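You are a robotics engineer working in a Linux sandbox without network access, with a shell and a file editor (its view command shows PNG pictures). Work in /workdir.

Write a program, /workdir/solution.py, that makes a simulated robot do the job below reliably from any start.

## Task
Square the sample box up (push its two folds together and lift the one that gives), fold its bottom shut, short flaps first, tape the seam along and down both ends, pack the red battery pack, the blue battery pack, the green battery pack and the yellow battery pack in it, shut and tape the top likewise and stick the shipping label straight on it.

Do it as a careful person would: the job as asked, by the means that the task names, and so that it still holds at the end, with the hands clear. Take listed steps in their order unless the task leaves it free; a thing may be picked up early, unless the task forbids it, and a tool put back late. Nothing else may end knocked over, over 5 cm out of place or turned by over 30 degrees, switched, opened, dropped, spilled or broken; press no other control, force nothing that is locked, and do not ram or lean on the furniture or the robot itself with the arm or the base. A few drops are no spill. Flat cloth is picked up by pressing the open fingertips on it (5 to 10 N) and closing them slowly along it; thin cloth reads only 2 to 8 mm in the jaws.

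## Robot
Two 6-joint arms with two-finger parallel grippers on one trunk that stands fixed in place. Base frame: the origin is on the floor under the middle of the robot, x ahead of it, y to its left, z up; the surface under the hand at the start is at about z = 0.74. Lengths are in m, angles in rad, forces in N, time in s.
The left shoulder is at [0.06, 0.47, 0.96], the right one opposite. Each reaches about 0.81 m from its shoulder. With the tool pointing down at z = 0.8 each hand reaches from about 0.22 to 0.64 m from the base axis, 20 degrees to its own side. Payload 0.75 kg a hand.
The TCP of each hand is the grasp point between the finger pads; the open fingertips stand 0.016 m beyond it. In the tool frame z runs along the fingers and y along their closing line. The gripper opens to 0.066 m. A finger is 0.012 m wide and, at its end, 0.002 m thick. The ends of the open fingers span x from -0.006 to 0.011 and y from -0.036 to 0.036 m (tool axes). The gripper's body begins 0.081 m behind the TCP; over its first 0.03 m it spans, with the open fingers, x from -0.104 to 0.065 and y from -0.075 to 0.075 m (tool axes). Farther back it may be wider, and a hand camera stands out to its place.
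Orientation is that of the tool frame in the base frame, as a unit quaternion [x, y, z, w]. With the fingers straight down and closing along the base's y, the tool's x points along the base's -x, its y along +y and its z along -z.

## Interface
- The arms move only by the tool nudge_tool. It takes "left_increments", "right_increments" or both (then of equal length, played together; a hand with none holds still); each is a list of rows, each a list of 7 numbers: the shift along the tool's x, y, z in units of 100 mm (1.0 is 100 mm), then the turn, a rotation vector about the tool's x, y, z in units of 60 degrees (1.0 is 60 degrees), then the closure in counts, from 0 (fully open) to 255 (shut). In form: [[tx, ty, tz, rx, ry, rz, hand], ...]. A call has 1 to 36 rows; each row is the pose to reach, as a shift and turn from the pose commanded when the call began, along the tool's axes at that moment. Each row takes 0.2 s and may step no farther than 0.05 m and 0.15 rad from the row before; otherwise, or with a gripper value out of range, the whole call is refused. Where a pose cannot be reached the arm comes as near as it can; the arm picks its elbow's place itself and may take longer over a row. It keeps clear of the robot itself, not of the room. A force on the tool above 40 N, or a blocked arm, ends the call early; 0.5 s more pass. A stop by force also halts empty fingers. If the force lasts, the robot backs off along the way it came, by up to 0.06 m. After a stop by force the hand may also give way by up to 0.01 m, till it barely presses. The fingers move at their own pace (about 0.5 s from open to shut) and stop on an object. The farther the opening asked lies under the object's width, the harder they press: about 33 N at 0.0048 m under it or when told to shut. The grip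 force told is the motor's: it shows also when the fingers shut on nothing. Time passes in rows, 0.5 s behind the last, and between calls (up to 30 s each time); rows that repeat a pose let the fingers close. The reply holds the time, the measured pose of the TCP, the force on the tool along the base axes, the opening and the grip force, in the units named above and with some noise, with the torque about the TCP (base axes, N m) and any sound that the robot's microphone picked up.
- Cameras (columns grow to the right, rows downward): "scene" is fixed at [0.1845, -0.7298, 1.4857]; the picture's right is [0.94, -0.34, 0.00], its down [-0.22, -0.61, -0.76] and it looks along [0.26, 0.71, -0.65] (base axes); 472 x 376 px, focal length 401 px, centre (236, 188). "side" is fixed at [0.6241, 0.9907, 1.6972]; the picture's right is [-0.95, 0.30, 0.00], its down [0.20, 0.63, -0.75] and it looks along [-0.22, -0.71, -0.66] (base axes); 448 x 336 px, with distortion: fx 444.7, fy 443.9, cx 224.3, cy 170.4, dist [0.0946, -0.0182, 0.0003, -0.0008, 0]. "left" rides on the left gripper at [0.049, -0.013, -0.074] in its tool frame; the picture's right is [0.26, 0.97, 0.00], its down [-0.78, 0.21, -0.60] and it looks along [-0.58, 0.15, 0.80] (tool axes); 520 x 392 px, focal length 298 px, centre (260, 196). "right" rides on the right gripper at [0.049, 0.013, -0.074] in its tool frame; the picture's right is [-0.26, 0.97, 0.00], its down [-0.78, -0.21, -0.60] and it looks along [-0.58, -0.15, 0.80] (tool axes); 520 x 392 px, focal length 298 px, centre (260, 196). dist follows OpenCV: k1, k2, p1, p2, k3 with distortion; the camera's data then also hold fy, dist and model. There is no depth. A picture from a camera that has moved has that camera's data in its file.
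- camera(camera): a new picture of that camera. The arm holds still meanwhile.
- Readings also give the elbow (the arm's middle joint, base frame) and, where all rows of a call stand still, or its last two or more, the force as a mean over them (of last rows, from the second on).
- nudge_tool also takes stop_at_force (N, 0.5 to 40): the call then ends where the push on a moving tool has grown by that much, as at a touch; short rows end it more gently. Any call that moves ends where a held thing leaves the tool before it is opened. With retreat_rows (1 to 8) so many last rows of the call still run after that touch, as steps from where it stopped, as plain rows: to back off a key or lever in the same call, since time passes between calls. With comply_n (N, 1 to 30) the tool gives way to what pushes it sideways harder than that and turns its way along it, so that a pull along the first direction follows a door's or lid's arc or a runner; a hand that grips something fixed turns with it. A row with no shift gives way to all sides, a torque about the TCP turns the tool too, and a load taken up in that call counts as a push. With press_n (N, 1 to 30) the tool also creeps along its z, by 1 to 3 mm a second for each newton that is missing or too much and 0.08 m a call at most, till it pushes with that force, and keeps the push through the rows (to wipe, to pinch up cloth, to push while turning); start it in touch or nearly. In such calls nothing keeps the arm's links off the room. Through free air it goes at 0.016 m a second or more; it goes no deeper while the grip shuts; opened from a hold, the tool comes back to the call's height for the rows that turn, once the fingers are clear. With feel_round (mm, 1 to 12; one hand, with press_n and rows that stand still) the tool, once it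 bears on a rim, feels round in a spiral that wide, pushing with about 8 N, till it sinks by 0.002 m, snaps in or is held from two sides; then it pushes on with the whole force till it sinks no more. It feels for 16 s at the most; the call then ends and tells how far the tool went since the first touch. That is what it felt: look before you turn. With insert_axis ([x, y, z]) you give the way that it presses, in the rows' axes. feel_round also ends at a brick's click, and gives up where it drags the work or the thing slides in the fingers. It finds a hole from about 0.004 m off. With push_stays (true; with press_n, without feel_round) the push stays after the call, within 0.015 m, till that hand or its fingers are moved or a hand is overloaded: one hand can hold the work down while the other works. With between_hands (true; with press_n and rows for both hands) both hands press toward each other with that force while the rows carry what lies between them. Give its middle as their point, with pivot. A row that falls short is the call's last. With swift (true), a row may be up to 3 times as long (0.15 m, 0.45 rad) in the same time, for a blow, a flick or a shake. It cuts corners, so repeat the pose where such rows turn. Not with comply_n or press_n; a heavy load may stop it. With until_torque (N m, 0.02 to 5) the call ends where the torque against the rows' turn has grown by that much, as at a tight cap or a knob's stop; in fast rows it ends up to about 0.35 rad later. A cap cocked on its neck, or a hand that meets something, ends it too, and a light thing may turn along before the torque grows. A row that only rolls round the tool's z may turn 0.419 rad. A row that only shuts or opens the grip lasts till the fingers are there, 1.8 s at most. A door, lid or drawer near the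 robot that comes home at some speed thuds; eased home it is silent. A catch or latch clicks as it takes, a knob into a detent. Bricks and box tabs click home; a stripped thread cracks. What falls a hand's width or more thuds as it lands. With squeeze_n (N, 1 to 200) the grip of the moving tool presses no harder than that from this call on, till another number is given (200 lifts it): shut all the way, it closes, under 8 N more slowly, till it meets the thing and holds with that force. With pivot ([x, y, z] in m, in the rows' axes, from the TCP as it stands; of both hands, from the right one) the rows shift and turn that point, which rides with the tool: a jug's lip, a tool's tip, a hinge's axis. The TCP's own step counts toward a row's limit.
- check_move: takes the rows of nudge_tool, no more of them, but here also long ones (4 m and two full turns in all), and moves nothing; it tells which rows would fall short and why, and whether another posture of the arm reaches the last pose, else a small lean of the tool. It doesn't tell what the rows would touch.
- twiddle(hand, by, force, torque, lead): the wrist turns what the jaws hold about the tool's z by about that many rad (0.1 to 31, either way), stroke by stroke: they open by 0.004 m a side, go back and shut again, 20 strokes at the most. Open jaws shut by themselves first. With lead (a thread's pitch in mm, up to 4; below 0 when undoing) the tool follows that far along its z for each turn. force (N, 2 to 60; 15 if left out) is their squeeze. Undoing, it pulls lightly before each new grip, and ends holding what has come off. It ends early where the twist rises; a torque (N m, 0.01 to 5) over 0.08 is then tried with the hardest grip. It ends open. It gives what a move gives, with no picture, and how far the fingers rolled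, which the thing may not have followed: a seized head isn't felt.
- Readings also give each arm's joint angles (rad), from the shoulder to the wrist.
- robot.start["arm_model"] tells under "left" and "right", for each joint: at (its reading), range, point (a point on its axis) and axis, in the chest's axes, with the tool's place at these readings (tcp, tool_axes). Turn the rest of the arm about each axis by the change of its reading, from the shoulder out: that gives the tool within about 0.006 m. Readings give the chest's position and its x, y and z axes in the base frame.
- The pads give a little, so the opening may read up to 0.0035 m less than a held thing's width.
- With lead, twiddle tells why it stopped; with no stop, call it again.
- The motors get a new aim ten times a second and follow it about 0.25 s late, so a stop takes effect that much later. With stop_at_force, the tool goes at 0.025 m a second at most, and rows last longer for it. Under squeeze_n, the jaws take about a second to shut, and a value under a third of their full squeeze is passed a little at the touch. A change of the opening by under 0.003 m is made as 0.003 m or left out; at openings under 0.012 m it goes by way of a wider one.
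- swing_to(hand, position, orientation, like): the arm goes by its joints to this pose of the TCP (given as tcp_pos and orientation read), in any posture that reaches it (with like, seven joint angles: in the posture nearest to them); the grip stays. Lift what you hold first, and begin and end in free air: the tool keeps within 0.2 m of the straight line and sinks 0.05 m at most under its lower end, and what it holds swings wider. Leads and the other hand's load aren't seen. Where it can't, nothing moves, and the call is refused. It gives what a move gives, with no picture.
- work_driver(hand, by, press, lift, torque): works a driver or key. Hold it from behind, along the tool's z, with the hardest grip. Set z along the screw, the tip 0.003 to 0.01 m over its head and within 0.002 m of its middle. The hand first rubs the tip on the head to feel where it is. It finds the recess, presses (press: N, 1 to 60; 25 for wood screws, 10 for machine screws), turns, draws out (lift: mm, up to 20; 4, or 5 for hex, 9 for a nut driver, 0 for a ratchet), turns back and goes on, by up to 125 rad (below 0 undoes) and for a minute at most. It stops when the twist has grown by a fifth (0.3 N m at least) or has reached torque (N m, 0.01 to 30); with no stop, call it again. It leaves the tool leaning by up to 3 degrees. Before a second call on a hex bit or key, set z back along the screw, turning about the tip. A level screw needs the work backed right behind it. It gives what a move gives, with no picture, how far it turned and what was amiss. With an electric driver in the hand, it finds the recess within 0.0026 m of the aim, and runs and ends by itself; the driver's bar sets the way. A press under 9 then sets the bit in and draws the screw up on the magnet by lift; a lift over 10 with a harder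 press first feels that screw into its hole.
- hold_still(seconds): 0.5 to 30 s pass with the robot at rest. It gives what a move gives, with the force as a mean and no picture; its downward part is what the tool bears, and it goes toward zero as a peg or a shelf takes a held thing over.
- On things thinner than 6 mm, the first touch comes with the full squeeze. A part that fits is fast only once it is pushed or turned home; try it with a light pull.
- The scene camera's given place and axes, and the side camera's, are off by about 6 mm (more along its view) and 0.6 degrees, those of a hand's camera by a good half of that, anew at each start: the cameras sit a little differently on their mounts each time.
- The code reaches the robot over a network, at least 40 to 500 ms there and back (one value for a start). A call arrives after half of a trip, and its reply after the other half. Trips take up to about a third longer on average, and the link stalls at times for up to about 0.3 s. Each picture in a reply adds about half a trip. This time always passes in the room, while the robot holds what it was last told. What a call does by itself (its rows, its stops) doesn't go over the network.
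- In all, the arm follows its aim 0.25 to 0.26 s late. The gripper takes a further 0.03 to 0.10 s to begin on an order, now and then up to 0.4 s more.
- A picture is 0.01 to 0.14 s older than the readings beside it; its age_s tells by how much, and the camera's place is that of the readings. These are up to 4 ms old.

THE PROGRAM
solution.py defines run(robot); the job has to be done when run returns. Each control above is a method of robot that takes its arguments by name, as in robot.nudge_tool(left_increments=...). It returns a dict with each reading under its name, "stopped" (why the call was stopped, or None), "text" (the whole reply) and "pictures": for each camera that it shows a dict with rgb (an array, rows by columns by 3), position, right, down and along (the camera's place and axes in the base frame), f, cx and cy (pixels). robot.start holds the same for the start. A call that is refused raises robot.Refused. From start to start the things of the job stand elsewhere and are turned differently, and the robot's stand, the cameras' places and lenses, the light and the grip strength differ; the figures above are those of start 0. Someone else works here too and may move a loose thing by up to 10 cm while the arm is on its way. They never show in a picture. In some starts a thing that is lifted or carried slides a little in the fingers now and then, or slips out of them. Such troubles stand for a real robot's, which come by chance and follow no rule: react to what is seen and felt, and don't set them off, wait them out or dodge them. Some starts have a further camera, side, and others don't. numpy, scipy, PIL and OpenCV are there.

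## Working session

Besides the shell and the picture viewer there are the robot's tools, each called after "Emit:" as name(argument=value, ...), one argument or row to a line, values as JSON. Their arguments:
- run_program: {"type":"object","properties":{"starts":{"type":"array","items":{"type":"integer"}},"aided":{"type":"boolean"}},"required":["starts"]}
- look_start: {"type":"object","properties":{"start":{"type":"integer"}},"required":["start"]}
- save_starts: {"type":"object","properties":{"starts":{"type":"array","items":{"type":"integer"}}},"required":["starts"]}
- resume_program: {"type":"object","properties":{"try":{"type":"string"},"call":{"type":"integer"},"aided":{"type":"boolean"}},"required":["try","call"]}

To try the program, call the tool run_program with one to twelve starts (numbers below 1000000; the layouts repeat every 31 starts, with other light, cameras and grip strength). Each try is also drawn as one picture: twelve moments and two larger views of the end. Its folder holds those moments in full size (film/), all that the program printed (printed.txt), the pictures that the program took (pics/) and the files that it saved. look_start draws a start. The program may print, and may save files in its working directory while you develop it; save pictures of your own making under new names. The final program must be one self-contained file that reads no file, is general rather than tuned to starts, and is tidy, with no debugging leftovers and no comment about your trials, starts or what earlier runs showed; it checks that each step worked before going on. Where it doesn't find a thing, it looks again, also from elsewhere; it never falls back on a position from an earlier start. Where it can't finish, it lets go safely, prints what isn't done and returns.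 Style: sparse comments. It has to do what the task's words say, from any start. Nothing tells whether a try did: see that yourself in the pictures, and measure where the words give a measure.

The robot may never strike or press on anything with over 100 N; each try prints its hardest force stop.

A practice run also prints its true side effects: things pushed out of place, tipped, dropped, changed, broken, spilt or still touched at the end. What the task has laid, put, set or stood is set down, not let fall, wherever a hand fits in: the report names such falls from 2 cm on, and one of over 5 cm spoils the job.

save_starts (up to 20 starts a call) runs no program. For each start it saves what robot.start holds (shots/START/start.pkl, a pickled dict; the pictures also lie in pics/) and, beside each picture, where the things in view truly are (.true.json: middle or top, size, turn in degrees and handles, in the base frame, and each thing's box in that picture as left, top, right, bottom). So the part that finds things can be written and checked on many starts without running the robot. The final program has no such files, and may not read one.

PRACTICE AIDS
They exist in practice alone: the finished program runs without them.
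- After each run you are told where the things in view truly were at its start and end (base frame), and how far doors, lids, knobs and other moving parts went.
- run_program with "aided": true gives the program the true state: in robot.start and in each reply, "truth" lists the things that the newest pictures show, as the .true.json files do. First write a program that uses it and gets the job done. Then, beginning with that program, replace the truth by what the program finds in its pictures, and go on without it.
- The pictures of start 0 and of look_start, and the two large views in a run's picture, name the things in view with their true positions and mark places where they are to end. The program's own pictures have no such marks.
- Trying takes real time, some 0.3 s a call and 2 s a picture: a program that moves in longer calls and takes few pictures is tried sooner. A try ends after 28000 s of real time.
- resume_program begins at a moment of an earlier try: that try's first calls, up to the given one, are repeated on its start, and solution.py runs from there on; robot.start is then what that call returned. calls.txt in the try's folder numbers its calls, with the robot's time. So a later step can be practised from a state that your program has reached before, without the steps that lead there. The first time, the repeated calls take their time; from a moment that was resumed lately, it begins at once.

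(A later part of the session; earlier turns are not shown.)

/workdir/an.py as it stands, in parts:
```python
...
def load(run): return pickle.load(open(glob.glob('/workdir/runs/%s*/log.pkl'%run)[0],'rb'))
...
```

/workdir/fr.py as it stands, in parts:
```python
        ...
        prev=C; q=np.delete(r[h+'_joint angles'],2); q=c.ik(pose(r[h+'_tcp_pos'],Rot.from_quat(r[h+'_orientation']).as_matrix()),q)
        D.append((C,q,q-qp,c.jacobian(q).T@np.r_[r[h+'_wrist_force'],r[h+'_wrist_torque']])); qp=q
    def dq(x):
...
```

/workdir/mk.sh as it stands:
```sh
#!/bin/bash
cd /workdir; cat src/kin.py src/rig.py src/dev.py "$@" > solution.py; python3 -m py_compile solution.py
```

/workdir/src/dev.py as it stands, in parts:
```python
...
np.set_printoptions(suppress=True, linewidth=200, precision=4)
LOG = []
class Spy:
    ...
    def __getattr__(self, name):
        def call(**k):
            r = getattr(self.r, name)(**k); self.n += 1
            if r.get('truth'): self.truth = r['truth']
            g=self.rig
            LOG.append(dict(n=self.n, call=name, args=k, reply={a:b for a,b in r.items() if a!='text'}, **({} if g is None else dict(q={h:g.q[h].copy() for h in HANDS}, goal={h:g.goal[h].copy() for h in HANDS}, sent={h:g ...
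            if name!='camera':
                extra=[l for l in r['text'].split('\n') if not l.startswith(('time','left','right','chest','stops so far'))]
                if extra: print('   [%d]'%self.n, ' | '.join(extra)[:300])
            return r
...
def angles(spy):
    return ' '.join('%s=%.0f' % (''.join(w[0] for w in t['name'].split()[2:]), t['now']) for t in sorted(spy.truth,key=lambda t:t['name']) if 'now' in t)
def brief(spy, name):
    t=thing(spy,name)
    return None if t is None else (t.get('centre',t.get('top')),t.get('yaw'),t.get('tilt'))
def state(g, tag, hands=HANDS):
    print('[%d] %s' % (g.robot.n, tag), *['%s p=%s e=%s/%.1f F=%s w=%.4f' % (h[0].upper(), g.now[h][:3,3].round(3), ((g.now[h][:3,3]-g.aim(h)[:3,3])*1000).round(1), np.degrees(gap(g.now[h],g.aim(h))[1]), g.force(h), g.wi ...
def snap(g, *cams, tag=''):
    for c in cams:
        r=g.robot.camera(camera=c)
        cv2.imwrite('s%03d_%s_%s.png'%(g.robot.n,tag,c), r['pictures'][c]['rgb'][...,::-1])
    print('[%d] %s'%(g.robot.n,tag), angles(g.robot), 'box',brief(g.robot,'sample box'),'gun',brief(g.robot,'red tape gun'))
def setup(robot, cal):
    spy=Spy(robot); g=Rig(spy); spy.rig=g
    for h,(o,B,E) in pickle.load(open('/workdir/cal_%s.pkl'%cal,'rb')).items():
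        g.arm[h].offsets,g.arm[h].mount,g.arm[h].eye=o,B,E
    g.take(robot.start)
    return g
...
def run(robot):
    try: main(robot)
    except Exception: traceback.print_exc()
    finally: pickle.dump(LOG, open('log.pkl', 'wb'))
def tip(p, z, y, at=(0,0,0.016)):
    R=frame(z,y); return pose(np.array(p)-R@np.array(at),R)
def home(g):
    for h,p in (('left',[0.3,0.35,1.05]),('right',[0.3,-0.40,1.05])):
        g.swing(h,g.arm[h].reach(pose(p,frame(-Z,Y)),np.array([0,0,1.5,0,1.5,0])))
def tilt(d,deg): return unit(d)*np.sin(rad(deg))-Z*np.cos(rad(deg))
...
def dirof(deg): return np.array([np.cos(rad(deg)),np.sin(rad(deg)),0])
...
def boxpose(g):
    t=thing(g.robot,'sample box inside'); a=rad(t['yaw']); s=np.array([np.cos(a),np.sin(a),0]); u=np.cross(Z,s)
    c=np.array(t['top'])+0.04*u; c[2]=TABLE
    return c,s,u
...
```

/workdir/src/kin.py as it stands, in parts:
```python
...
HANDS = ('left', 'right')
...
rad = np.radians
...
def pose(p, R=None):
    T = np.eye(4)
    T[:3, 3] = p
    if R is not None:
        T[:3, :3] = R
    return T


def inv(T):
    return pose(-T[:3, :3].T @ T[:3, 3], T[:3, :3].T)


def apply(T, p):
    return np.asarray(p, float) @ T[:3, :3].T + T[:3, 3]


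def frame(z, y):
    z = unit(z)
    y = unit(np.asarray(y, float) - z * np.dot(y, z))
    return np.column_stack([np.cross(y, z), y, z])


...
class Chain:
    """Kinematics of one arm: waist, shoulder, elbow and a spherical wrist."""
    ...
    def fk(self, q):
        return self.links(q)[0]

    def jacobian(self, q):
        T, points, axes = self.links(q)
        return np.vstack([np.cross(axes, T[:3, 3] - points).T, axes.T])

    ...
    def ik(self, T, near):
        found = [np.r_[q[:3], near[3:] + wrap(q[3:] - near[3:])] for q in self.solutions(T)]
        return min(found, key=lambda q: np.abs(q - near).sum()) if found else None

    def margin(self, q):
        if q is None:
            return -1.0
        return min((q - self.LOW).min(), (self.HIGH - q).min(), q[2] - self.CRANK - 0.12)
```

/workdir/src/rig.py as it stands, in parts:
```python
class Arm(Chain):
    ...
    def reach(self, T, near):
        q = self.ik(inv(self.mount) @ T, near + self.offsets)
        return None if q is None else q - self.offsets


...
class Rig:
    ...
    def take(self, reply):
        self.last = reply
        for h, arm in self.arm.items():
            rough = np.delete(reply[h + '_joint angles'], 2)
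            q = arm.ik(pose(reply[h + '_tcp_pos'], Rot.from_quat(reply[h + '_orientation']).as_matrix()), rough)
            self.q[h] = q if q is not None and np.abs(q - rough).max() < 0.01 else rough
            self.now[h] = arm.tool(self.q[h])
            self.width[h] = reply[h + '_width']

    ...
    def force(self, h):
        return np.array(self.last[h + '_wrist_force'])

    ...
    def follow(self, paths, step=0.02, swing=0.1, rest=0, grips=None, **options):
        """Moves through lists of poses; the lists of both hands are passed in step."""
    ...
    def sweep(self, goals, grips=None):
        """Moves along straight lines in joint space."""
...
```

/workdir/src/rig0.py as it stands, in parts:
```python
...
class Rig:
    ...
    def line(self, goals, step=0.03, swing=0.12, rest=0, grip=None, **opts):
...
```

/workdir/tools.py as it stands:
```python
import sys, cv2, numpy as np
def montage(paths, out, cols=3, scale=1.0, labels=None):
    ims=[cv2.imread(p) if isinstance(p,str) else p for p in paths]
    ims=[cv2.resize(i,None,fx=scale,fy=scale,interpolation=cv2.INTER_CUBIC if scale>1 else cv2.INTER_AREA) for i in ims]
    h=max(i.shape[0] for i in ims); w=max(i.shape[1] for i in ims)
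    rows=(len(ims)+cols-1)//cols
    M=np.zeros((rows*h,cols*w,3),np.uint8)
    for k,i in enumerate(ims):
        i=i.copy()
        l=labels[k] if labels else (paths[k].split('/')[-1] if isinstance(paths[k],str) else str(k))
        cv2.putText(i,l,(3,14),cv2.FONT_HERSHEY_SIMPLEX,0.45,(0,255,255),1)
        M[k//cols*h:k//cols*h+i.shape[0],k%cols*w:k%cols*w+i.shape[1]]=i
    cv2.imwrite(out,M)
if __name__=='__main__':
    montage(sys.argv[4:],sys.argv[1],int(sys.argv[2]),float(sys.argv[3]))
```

View /workdir/v/a.png

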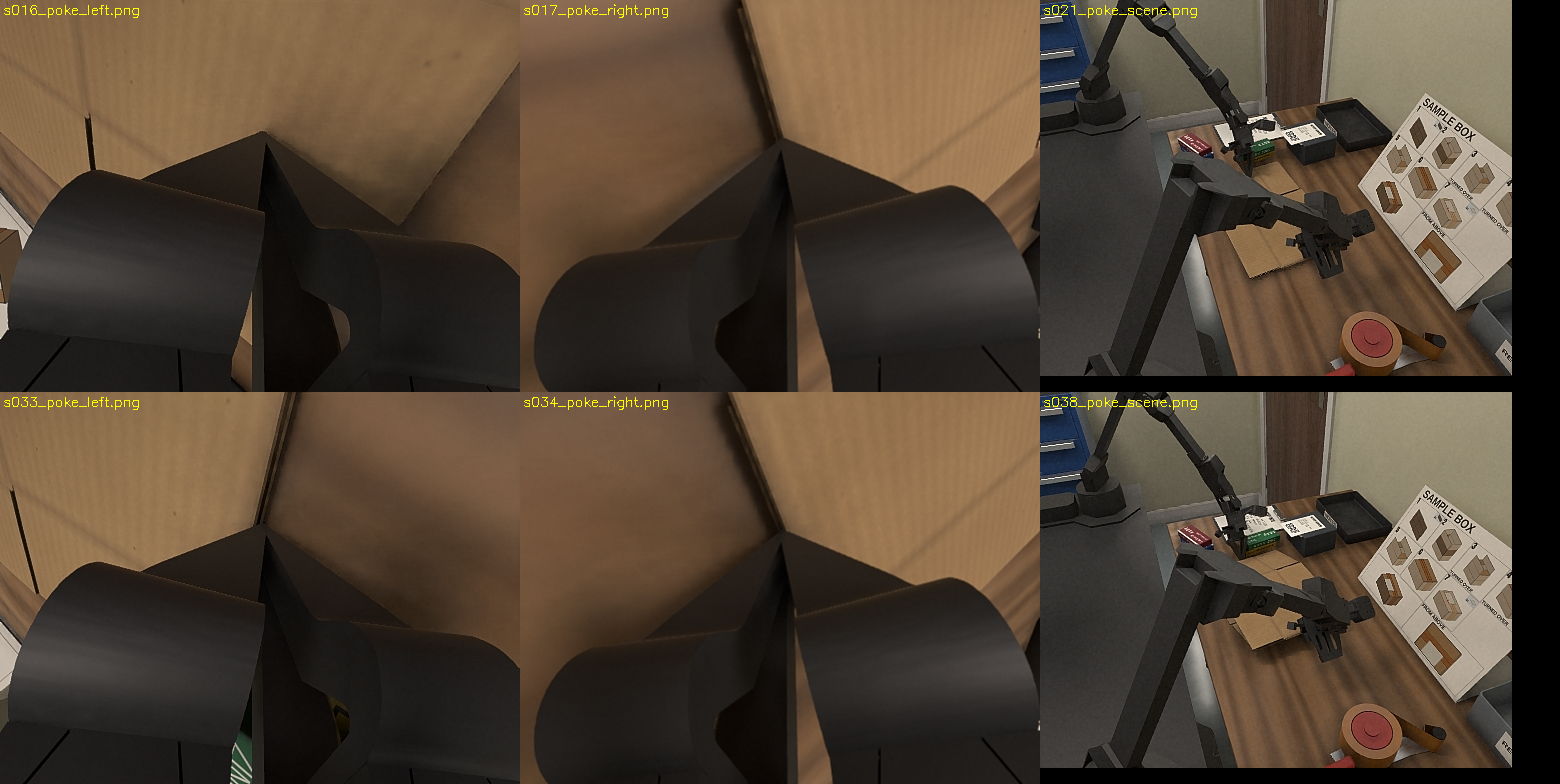

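```bash
cd /workdir && tail -2 runs/011_start0/calls.txt; cat >> src/dev.py <<'EOF'
def resume(robot,run,n,cal=0):
    g=setup(robot,cal); L=pickle.load(open('/workdir/runs/%s/state.pkl'%run,'rb'))
    k=max(i for i in L if i<=n); g.sent,g.goal,g.trim,g.lean,g.grip=L[k]; g.robot.n=n
    return g
EOF
python3 - <<'EOF'
s=open('/workdir/src/dev.py').read()
s=s.replace("LOG = []","LOG = []; STATE = {}\nimport copy")
s=s.replace("            r = getattr(self.r, name)(**k); self.n += 1\n","            g=self.rig\n            if g is not None and name=='camera': STATE[self.n]=copy.deepcopy((g.sent,g.goal,g.trim,g.lean,g.grip))\n            r = getattr(self.r, name)(**k); self.n += 1\n")
s=s.replace("finally: pickle.dump(LOG, open('log.pkl', 'wb'))","finally: pickle.dump(LOG, open('log.pkl', 'wb')); pickle.dump(STATE, open('state.pkl', 'wb'))")
open('/workdir/src/dev.py','w').write(s)
import pickle,numpy as np
L=pickle.load(open('/workdir/runs/011_start0/log.pkl','rb')); e=L[-1]
H=('left','right')
pickle.dump({136:(e['sent'],e['goal'],{h:e['sent'][h]-e['goal'][h] for h in H},{h:np.zeros(6) for h in H},{h:255 for h in H})},open('/workdir/runs/011_start0/state.pkl','wb'))
EOF
cat > src/e8.py <<'EOF'
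def main(robot):
    g=resume(robot,'011_start0',136); snap(g,'side',tag='a')
    c,s,u=boxpose(g)
    def R(th,d,r=0.15): return tip(c+s*(0.11+r*np.cos(rad(th))-d)+Z*(0.002+r*np.sin(rad(th))),tilt(-s,35),-s,(0.004,0.001,0.016))
    for th,d in ((30,0.015),(45,0.008),(60,0.003),(75,0),(90,-0.002)):
        g.follow({'right':R(th,d)},step=0.01); state(g,'arc %d'%th,['right']); print(angles(g.robot),brief(g.robot,'sample box'))
    snap(g,'side','scene',tag='90')
    for th in (75,60,45):
        g.follow({'right':R(th,-0.01)},step=0.01); state(g,'back %d'%th,['right']); print(angles(g.robot),brief(g.robot,'sample box'))
    snap(g,'side','scene',tag='back')
    g.robot.hold_still(seconds=10); print(angles(g.robot))
    for th,d in ((60,0.003),(75,0),(90,-0.002),(100,0)):
        g.follow({'right':R(th,d)},step=0.01); state(g,'arc %d'%th,['right']); print(angles(g.robot),brief(g.robot,'sample box'))
    g.robot.hold_still(seconds=10); print(angles(g.robot))
    for th in (90,75,60):
        g.follow({'right':R(th,-0.01)},step=0.01); state(g,'back %d'%th,['right']); print(angles(g.robot),brief(g.robot,'sample box'))
    snap(g,'side','scene',tag='back')
EOF
./mk.sh src/e8.py
```

```text
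135 226.5 s nudge_tool
136 227.0 s camera
```

Emit:
resume_program(
  try="011_start0",
  call=136,
  aided=true,
)

```text
start 0: the program ran to its end; ended at 282 s after 24 calls; force stops 0; side effects: order zinc is still touched; picture: runs/012_start0/film.png
truly, at the start (base frame, m): sample box middle [0.406, -0.097, 0.742], turned -71.0 degrees; battery pack middle [0.334, 0.134, 0.75], turned 167.0 degrees; sample box inside top [0.368, -0.11, 0.818], turned -71.0 degrees; battery pack middle [0.301, 0.311, 0.75], turned -67.0 degrees; battery pack middle [0.473, 0.112, 0.75], turned 18.0 degrees; battery pack middle [0.46, 0.237, 0.75], turned 10.0 degrees; shipping label middle [0.607, 0.198, 0.815], turned -85.0 degrees; sample box left bottom flap middle [0.319, -0.09, 0.748], turned to 0.0 degrees (shut 90.0, open 0.0); sample box front bottom flap middle [0.327, -0.124, 0.742], turned to 0.0 degrees (shut 90.0, open 0.0); sample box left wall middle [0.395, -0.064, 0.748], turned to 2.0 degrees (shut 90.0, open 0.0); sample box left top flap middle [0.47, -0.038, 0.748], turned to 0.0 degrees (shut 90.0, open 0.0); clipboard middle [0.5, 0.375, 0.746], turned -88.0 degrees; sample box back bottom flap middle [0.375, -0.266, 0.751], turned to 0.0 degrees (shut 90.0, open 0.0); sample box front top flap middle [0.485, -0.07, 0.742], turned to 0.0 degrees (shut 90.0, open 0.0); sample box back wall middle [0.454, -0.239, 0.751], turned to 178.0 degrees (shut 90.0, open 0.0); label feeder middle [0.633, 0.2, 0.777], turned -85.0 degrees
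truly, at the end (base frame, m): sample box middle [0.415, 0.071, 0.742], turned -84.0 degrees; battery pack middle [0.299, 0.316, 0.77], turned 113.0 degrees; sample box inside top [0.376, 0.067, 0.818], turned -84.0 degrees; battery pack middle [0.301, 0.311, 0.75], turned -67.0 degrees; battery pack middle [0.487, 0.239, 0.77], turned 9.0 degrees; battery pack middle [0.474, 0.238, 0.75], turned 12.0 degrees; shipping label middle [0.607, 0.198, 0.815], turned -85.0 degrees; sample box left wall middle [0.41, 0.119, 0.786], turned to 32.6 degrees (shut 90.0, open 0.0); sample box back wall middle [0.43, -0.054, 0.827], turned to 147.4 degrees (shut 90.0, open 0.0); sample box right wall middle [0.435, -0.102, 0.783], turned to 32.6 degrees (shut 90.0, open 0.0); sample box left top flap middle [0.489, 0.128, 0.786], turned to 0.0 degrees (shut 90.0, open 0.0); sample box left bottom flap middle [0.331, 0.11, 0.786], turned to 0.0 degrees (shut 90.0, open 0.0); sample box back top flap middle [0.513, -0.044, 0.827], turned to 0.0 degrees (shut 90.0, open 0.0); sample box back bottom flap middle [0.346, -0.063, 0.827], turned to 0.0 degrees (shut 90.0, open 0.0); sample box right top flap middle [0.515, -0.092, 0.782], turned to -0.0 degrees (shut 90.0, open 0.0); sample box right bottom flap middle [0.356, -0.111, 0.782], turned to -0.0 degrees (shut 90.0, open 0.0)
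truly, parts that move: sample box left bottom flap turns from 90 (shut) to 0 (open) degrees: 0 at the start, 0 to 0 on the way, 0 at the end; sample box front bottom flap turns from 90 (shut) to 0 (open) degrees: 0 at the start, 0 to 0.3 on the way, 0.3 at the end; sample box left wall turns from 90 (shut) to 0 (open) degrees: 2 at the start, 2 to 86.8 on the way, 32.6 at the end; sample box left top flap turns from 90 (shut) to 0 (open) degrees: 0 at the start, 0 to 0 on the way, 0 at the end; sample box back bottom flap turns from 90 (shut) to 0 (open) degrees: 0 at the start, 0 to 0 on the way, 0 at the end; sample box front top flap turns from 90 (shut) to 0 (open) degrees: 0 at the start, 0 to 0.1 on the way, 0.1 at the end; sample box back wall turns from 90 (shut) to 0 (open) degrees: 178 at the start, 93.2 to 178 on the way, 147.4 at the end; sample box right bottom flap turns from 90 (shut) to 0 (open) degrees: -0 at the start, -0 to -0 on the way, -0 at the end
7, 0.071, 0.743], -83.0, 0)
[142] arc 90 R p=[ 0.444 -0.062  0.904] e=[  8.9 -14.3  -0.5]/0.9 F=[-3.3 -9.4  2.1] w=0.0000
bbf=0 btf=0 bw=93 ftf=0 lbf=0 ltf=0 lw=87 rbf=-0 rtf=-0 ([0.42, 0.067, 0.743], -82.0, 1)
[144] 90 bbf=0 btf=0 bw=93 ftf=0 lbf=0 ltf=0 lw=87 rbf=-0 rtf=-0 rw=87 box ([0.42, 0.066, 0.743], -82.0, 1) gun None
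[145] back 75 R p=[ 0.44  -0.094  0.897] e=[-0.9  0.2 -2.4]/0.6 F=[3.9 1.4 2. ] w=0.0000
bbf=0 btf=0 bw=108 ftf=0 lbf=0 ltf=0 lw=72 rbf=-0 rtf=-0 rw=72 ([0.416, 0.071, 0.742], -83.0, 0)
[146] back 60 R p=[ 0.443 -0.129  0.88 ] e=[-2.8  0.6 -4.8]/0.8 F=[ 2.9  0.7 -1.2] w=0.0000
bbf=0 btf=0 bw=123 ftf=0 lbf=0 ltf=0 lw=57 rbf=-0 rtf=-0 rw=57 ([0.415, 0.071, 0.742], -84.0, 0)
[147] back 45 R p=[ 0.447 -0.158  0.862] e=[-2.4  2.8  1.3]/0.5 F=[0.9 1.4 0.5] w=0.0000
bbf=0 btf=0 bw=147 ftf=0 lbf=0 ltf=0 lw=33 rbf=-0 rtf=-0 rw=33 ([0.415, 0.071, 0.742], -84.0, 0)
[149] back bbf=0 btf=0 bw=147 lbf=0 ltf=0 lw=33 rbf=-0 rtf=-0 rw=33 box ([0.415, 0.071, 0.742], -84.0, 0) gun None
bbf=0 btf=0 bw=147 lbf=0 ltf=0 lw=33 rbf=-0 rtf=-0 rw=33
[151] arc 60 R p=[ 0.441 -0.117  0.884] e=[-3.   0.3 -0.1]/0.6 F=[-3.6 -2.7  0.8] w=0.0000
bbf=0 btf=0 bw=147 lbf=0 ltf=0 lw=33 rbf=-0 rtf=-0 rw=33 ([0.415, 0.071, 0.742], -84.0, 0)
[152] arc 75 R p=[ 0.436 -0.083  0.9  ] e=[-3.5  1.3  0.4]/0.8 F=[-3.3 -2.5 -0.4] w=0.0000
bbf=0 btf=0 bw=147 ftf=0 lbf=0 ltf=0 lw=33 rtf=-0 rw=33 ([0.415, 0.071, 0.742], -84.0, 0)
[153] arc 90 R p=[ 0.431 -0.047  0.906] e=[-4.6  0.3  1.1]/0.7 F=[-2.9 -2.6  0.8] w=0.0000
bbf=0 btf=0 bw=147 fbf=0 ftf=0 lbf=0 ltf=0 lw=33 rw=33 ([0.415, 0.071, 0.742], -84.0, 0)
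[154] arc 100 R p=[ 0.428 -0.02   0.903] e=[-3.7 -0.4  0.4]/0.7 F=[-2.5 -3.5  0.1] w=0.0000
bbf=0 btf=0 bw=147 fbf=0 ftf=0 lbf=0 ltf=0 lw=33 rw=33 ([0.415, 0.071, 0.742], -84.0, 0)
bbf=0 btf=0 bw=147 fbf=0 ftf=0 lbf=0 ltf=0 lw=33 rw=33
[156] back 90 R p=[ 0.431 -0.054  0.899] e=[-5.3  1.7 -5.4]/1.1 F=[1.9 2.  0. ] w=0.0000
bbf=0 btf=0 bw=147 ftf=0 lbf=0 ltf=0 lw=33 rtf=-0 rw=33 ([0.415, 0.071, 0.742], -84.0, 0)
[157] back 75 R p=[ 0.437 -0.092  0.895] e=[-4.7  1.9 -4.1]/0.8 F=[ 3.   2.2 -0.6] w=0.0000
bbf=0 btf=0 bw=147 lbf=0 ltf=0 lw=33 rbf=-0 rtf=-0 rw=33 ([0.415, 0.071, 0.742], -84.0, 0)
[158] back 60 R p=[ 0.441 -0.129  0.881] e=[-4.7  1.5 -3.4]/0.6 F=[ 3.2  1.7 -0.5] w=0.0000
bbf=0 btf=0 bw=147 lbf=0 ltf=0 lw=33 rbf=-0 rtf=-0 rw=33 ([0.415, 0.071, 0.742], -84.0, 0)
[160] back bbf=0 btf=0 bw=147 lbf=0 ltf=0 lw=33 rbf=-0 rtf=-0 rw=33 box ([0.415, 0.071, 0.742], -84.0, 0) gun None
```

```bash
cd /workdir && head -12 runs/012_start0/printed.txt | cut -c1-230; python3 tools.py v/a.png 2 1.5 runs/012_start0/s14*.png
```

```text
[137] a bbf=0 btf=0 bw=160 ftf=0 lbf=0 ltf=0 lw=20 rbf=-0 rtf=-0 box ([0.417, 0.073, 0.742], -83.0, 0) gun None
[138] arc 30 R p=[ 0.458 -0.178  0.824] e=[  8.3 -18.1  -5.1]/1.6 F=[-0.4 -6.  -1. ] w=0.0000
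bbf=0 btf=0 bw=152 ftf=0 lbf=0 ltf=0 lw=28 rbf=-0 rtf=-0 ([0.418, 0.073, 0.742], -82.0, 0)
[139] arc 45 R p=[ 0.453 -0.155  0.857] e=[  5.7 -12.1  -3.8]/0.7 F=[ 0.7 -5.1 -0.5] w=0.0000
bbf=0 btf=0 bw=136 ftf=0 lbf=0 ltf=0 lw=44 rbf=-0 rtf=-0 ([0.418, 0.072, 0.742], -82.0, 0)
[140] arc 60 R p=[ 0.448 -0.125  0.882] e=[ 3.6 -8.  -2.8]/0.4 F=[ 0.3 -3.7  0.1] w=0.0000
bbf=0 btf=0 bw=121 ftf=0 lbf=0 ltf=0 lw=59 rbf=-0 rtf=-0 ([0.417, 0.072, 0.743], -83.0, 0)
[141] arc 75 R p=[ 0.441 -0.09   0.899] e=[ 0.9 -5.3 -0.3]/0.2 F=[-2.4 -4.5 -0.7] w=0.0000
bbf=0 btf=0 bw=106 ftf=0 lbf=0 ltf=0 lw=74 rbf=-0 rtf=-0 ([0.417, 0.071, 0.743], -83.0, 0)
[142] arc 90 R p=[ 0.444 -0.062  0.904] e=[  8.9 -14.3  -0.5]/0.9 F=[-3.3 -9.4  2.1] w=0.0000
bbf=0 btf=0 bw=93 ftf=0 lbf=0 ltf=0 lw=87 rbf=-0 rtf=-0 ([0.42, 0.067, 0.743], -82.0, 1)
[144] 90 bbf=0 btf=0 bw=93 ftf=0 lbf=0 ltf=0 lw=87 rbf=-0 rtf=-0 rw=87 box ([0.42, 0.066, 0.743], -82.0, 1) gun None
```

View /workdir/v/a.png

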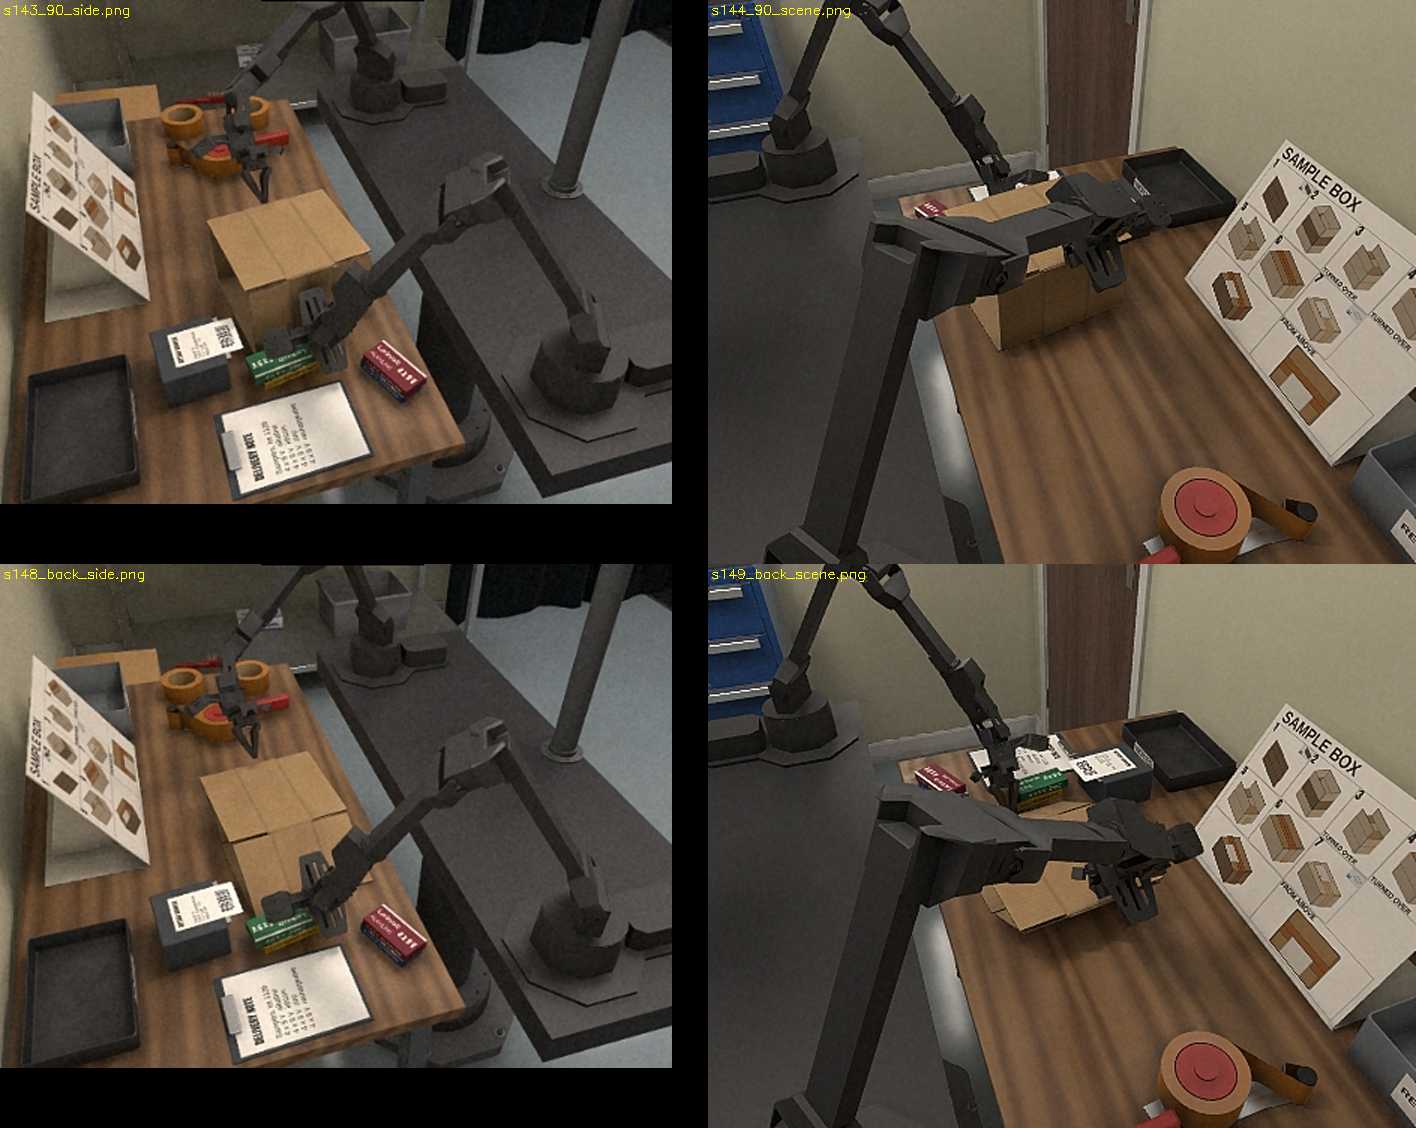

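```bash
cd /workdir && cat > t1.py <<'EOF'
exec(open('an.py').read())
ims=[]
for st in (0,2):
  S=pickle.load(open('shots/%d/start.pkl'%st,'rb'))
  for c in ('scene','side'):
    p=S['pictures'][c]; C=pose(p['position'],np.column_stack([p['right'],p['down'],p['along']]))
    im=cv2.resize((255*(p['rgb'][...,::-1]/255.)**0.6).astype(np.uint8),None,fx=2,fy=2,interpolation=cv2.INTER_CUBIC)
    K=np.array([[p.get('f',p.get('fx')),0,p['cx']],[0,p.get('fy',p.get('f')),p['cy']],[0,0,1.]]); d=np.array(p.get('dist',np.zeros(5)),float)
    for x,z,col in ((0.13,0.833,(0,255,0)),(0.17,0.833,(0,255,255)),(0.21,0.833,(0,0,255))):
        P=apply(inv(C),np.array([[x,y,z] for y in np.arange(-0.6,0.61,0.05)])); P=P[P[:,2]>0.2]
        uv=cv2.projectPoints(P,np.zeros(3),np.zeros(3),K,d)[0].reshape(-1,2)*2
        for q in uv: cv2.circle(im,tuple(np.clip(q,-999,9999).astype(int)),2,col,-1)
    ims.append(im)
montage(ims,'v/a.png',2,0.9)
EOF
python3 t1.py
```

```text
(no output)
```

View /workdir/v/a.png

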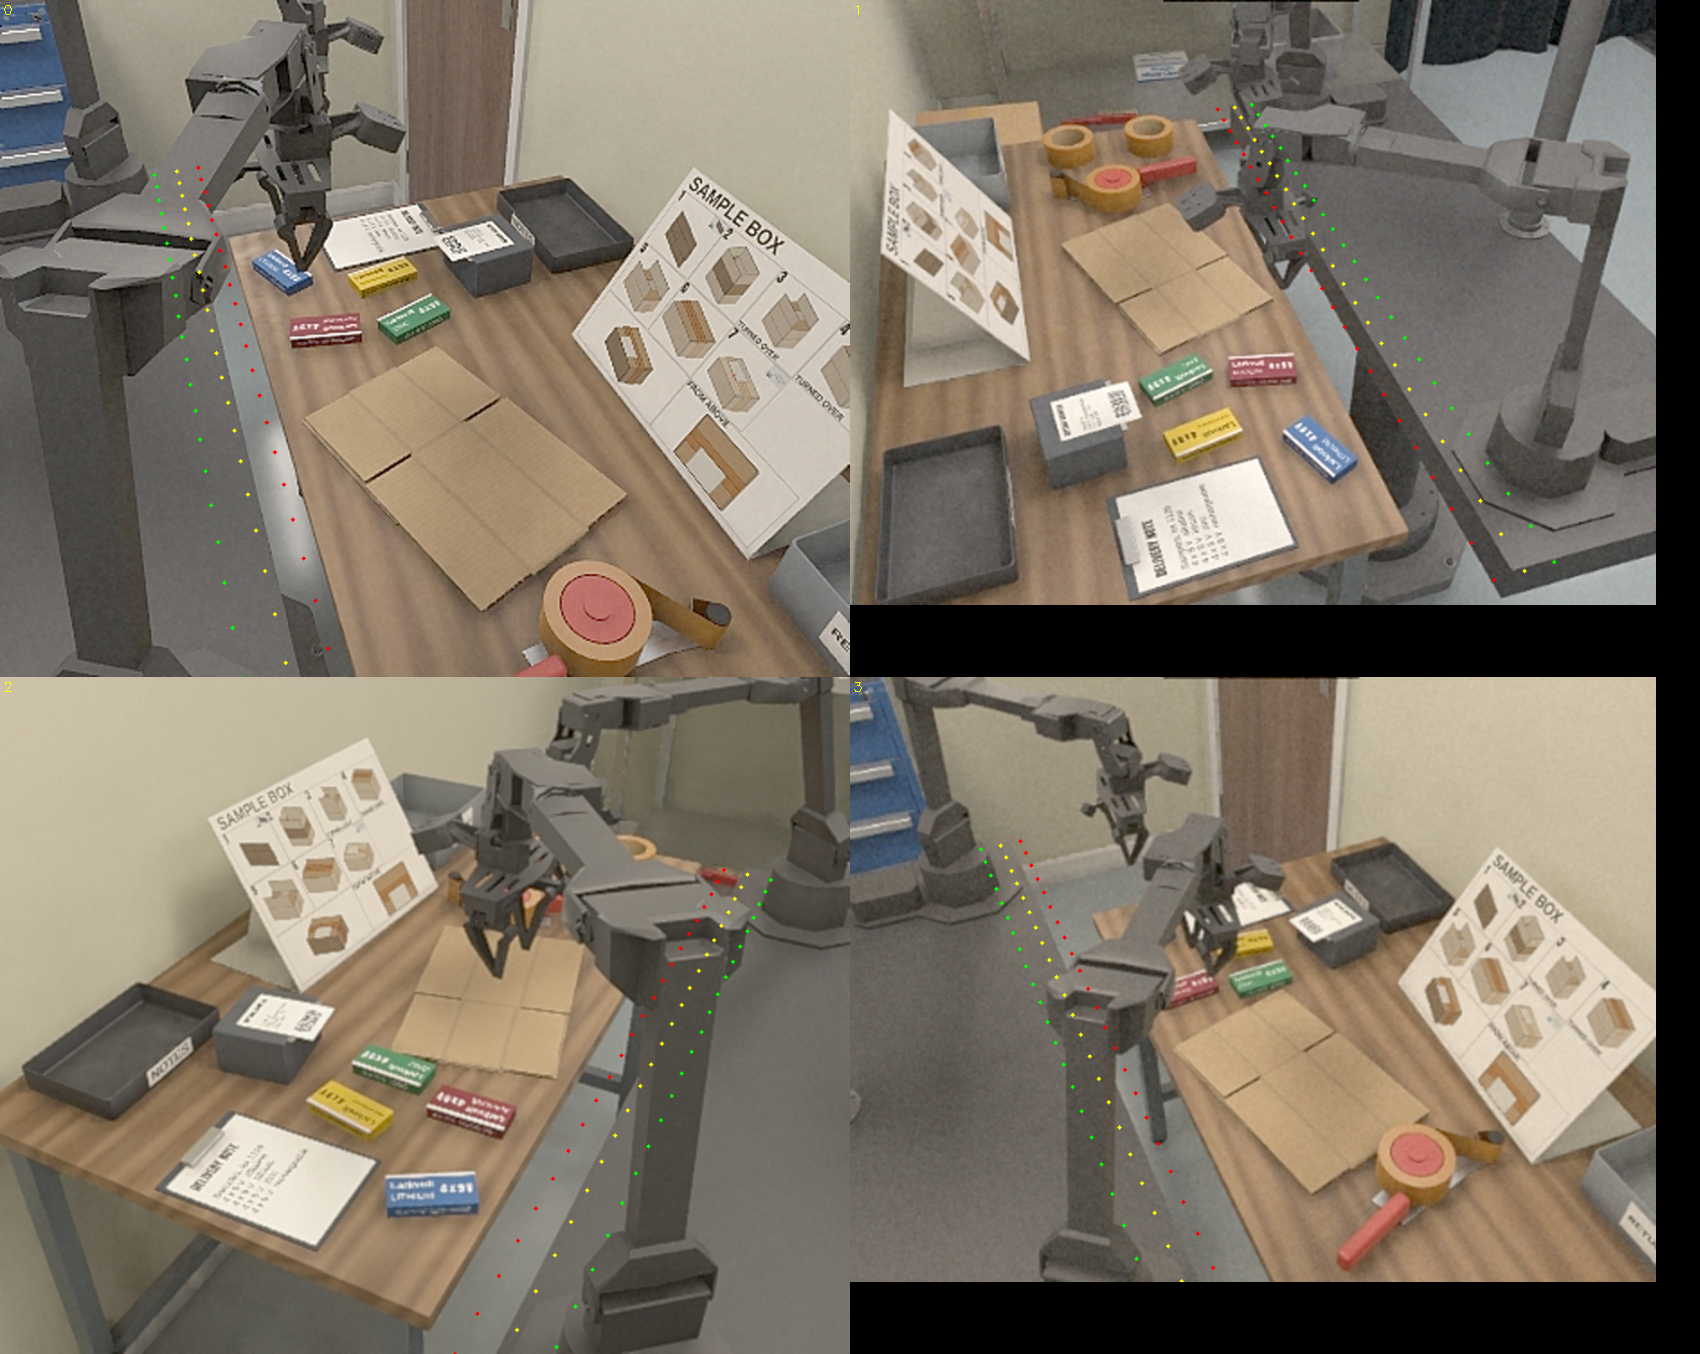

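```bash
cd /workdir && cat > t2.py <<'EOF'
exec(open('an.py').read())
import matplotlib; matplotlib.use('Agg'); import matplotlib.pyplot as plt
fig,ax=plt.subplots(2,3,figsize=(15,9))
D={h:[] for h in HANDS}
for run in ('009','010','011','012','006'):
    L=load(run)
    for e in L:
        if e['call']!='nudge_tool' or e['reply']['stopped'] or 'sent' not in e: continue
        for h in HANDS:
            r=e['reply']; c=Chain(h); rough=np.delete(r[h+'_joint angles'],2)
            q=c.ik(pose(r[h+'_tcp_pos'],Rot.from_quat(r[h+'_orientation']).as_matrix()),rough)
            if run=='009' and e['n']>20: continue
            D[h].append(np.r_[e['sent'][h]-q, c.jacobian(q).T@np.r_[r[h+'_wrist_force'],r[h+'_wrist_torque']]])
for h in HANDS:
    d=np.array(D[h])
    for j in range(6):
        ax.flat[j].plot(d[:,j],-d[:,6+j],'.')
        k=np.polyfit(d[:,j],-d[:,6+j],1); print(h,j,k,np.std(-d[:,6+j]-np.polyval(k,d[:,j])))
plt.savefig('v/a.png',dpi=70)
EOF
python3 t2.py
```

```text
Traceback (most recent call last):
  File "/workdir/t2.py", line 2, in <module>
    import matplotlib; matplotlib.use('Agg'); import matplotlib.pyplot as plt
    ^^^^^^^^^^^^^^^^^
ModuleNotFoundError: No module named 'matplotlib'
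```

```bash
cd /workdir && sed -i '/matplotlib/d;/plt\./d;/ax.flat/d' t2.py && python3 t2.py
```

```text
left 0 [65.5064  0.0302] 0.3496702169328873
left 1 [211.2551   3.0254] 1.3902893043550597
left 2 [151.0689   1.3335] 0.9402914875552221
left 3 [27.5437 -0.1   ] 0.1981634952664459
left 4 [66.0556 -0.2169] 0.38666530991265274
left 5 [ 6.4064 -0.0252] 0.08380084478759688
right 0 [67.5849  0.0193] 0.3398084877608366
right 1 [89.5214  1.5159] 1.1548182298578142
right 2 [79.6694  0.6637] 0.48812400114990057
right 3 [47.9357 -0.0334] 0.2646306957761552
right 4 [66.1221 -0.0571] 0.43360782263374026
right 5 [ 3.1919 -0.    ] 0.038853900595969104
```

```bash
cd /workdir && cat >> t2.py <<'EOF'
W,H=500,400; M=np.full((2*H,3*W,3),255,np.uint8)
for j in range(6):
    a=np.vstack([D[h] for h in HANDS]); xr=np.abs(a[:,j]).max()*1.05; yr=np.abs(a[:,6+j]).max()*1.05
    ox,oy=j%3*W,j//3*H
    cv2.line(M,(ox,oy+H//2),(ox+W,oy+H//2),(200,200,200)); cv2.line(M,(ox+W//2,oy),(ox+W//2,oy+H),(200,200,200))
    cv2.putText(M,'j%d x%.3f y%.2f'%(j,xr,yr),(ox+5,oy+15),0,0.5,(0,0,0))
    for h,col in zip(HANDS,((255,0,0),(0,0,255))):
        for d in D[h]: cv2.circle(M,(int(ox+W/2+d[j]/xr*W/2),int(oy+H/2+d[6+j]/yr*H/2)),2,col,-1)
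cv2.imwrite('v/a.png',M)
EOF
python3 t2.py >/dev/null
```

```text
(no output)
```

View /workdir/v/a.png

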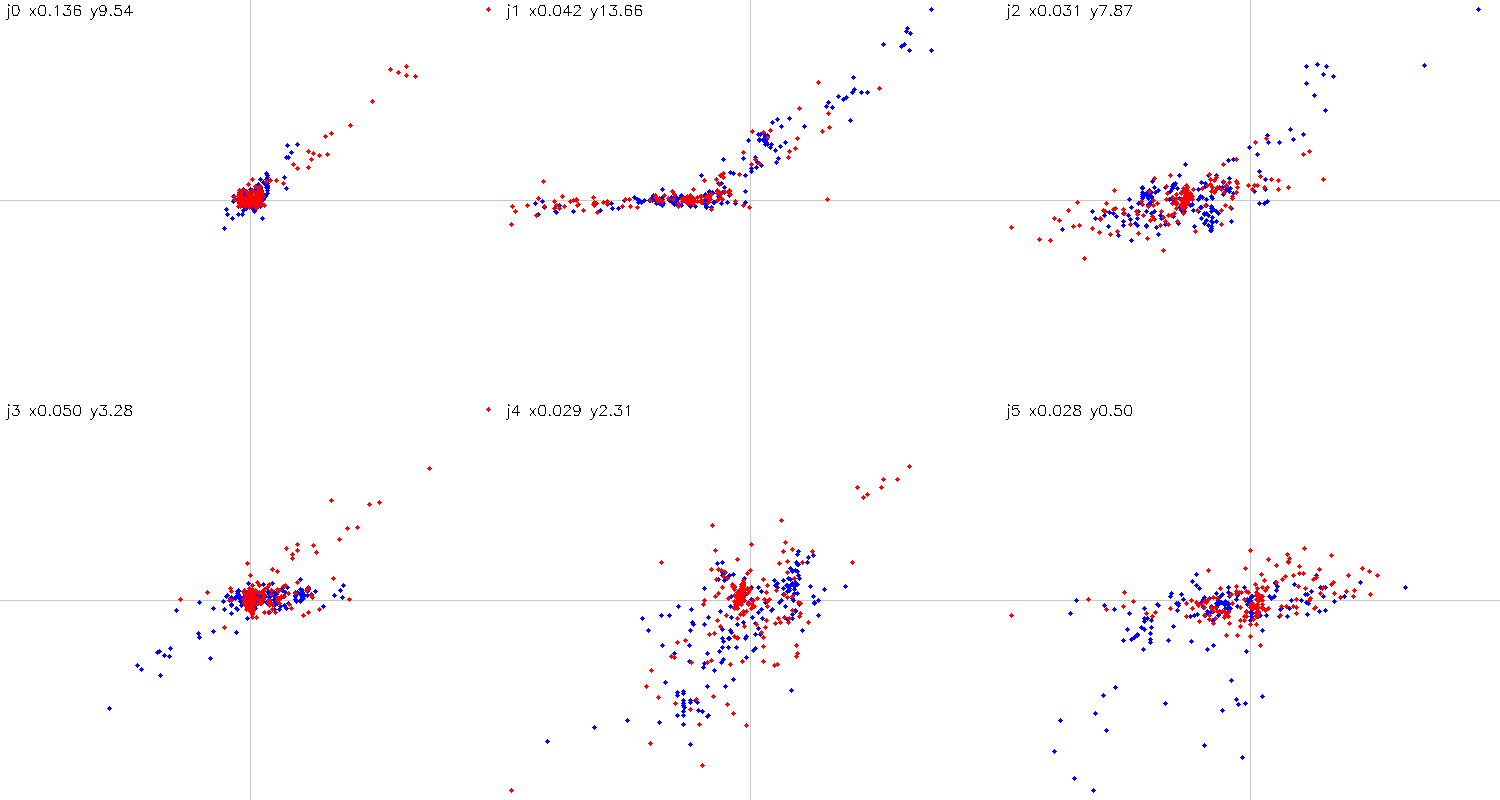

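```bash
cd /workdir && cat > src/e9.py <<'EOF'
def main(robot):
    g=setup(robot,0); home(g); g.DRAG=np.zeros(6); rng=np.random.default_rng(1)
    for k in range(45):
        Q={}
        for h,sg in (('left',1),('right',-1)):
            while True:
                if k%3:
                    q=g.goal[h]+rng.normal(0,1,6)*0.04; T=g.arm[h].fk(q)
                else:
                    T=pose([rng.uniform(0.22,0.55),sg*rng.uniform(0.17,0.5),rng.uniform(0.93,1.1)],frame(tilt(dirof(rng.uniform(-100,20)*sg),rng.uniform(0,70)),dirof(rng.uniform(40,140))))
                    q=g.arm[h].reach(T,np.array([0,0,1.5,0,1.5,0]))
                if g.arm[h].margin(q)>0.15 and abs(q[3])<1.6 and q[4]>0.2 and T[2,3]>0.91: break
            Q[h]=q
        g.sweep(Q)
        if k%15==7: g.robot.hold_still(seconds=2)
EOF
./mk.sh src/e9.py
```

```text
(no output)
```

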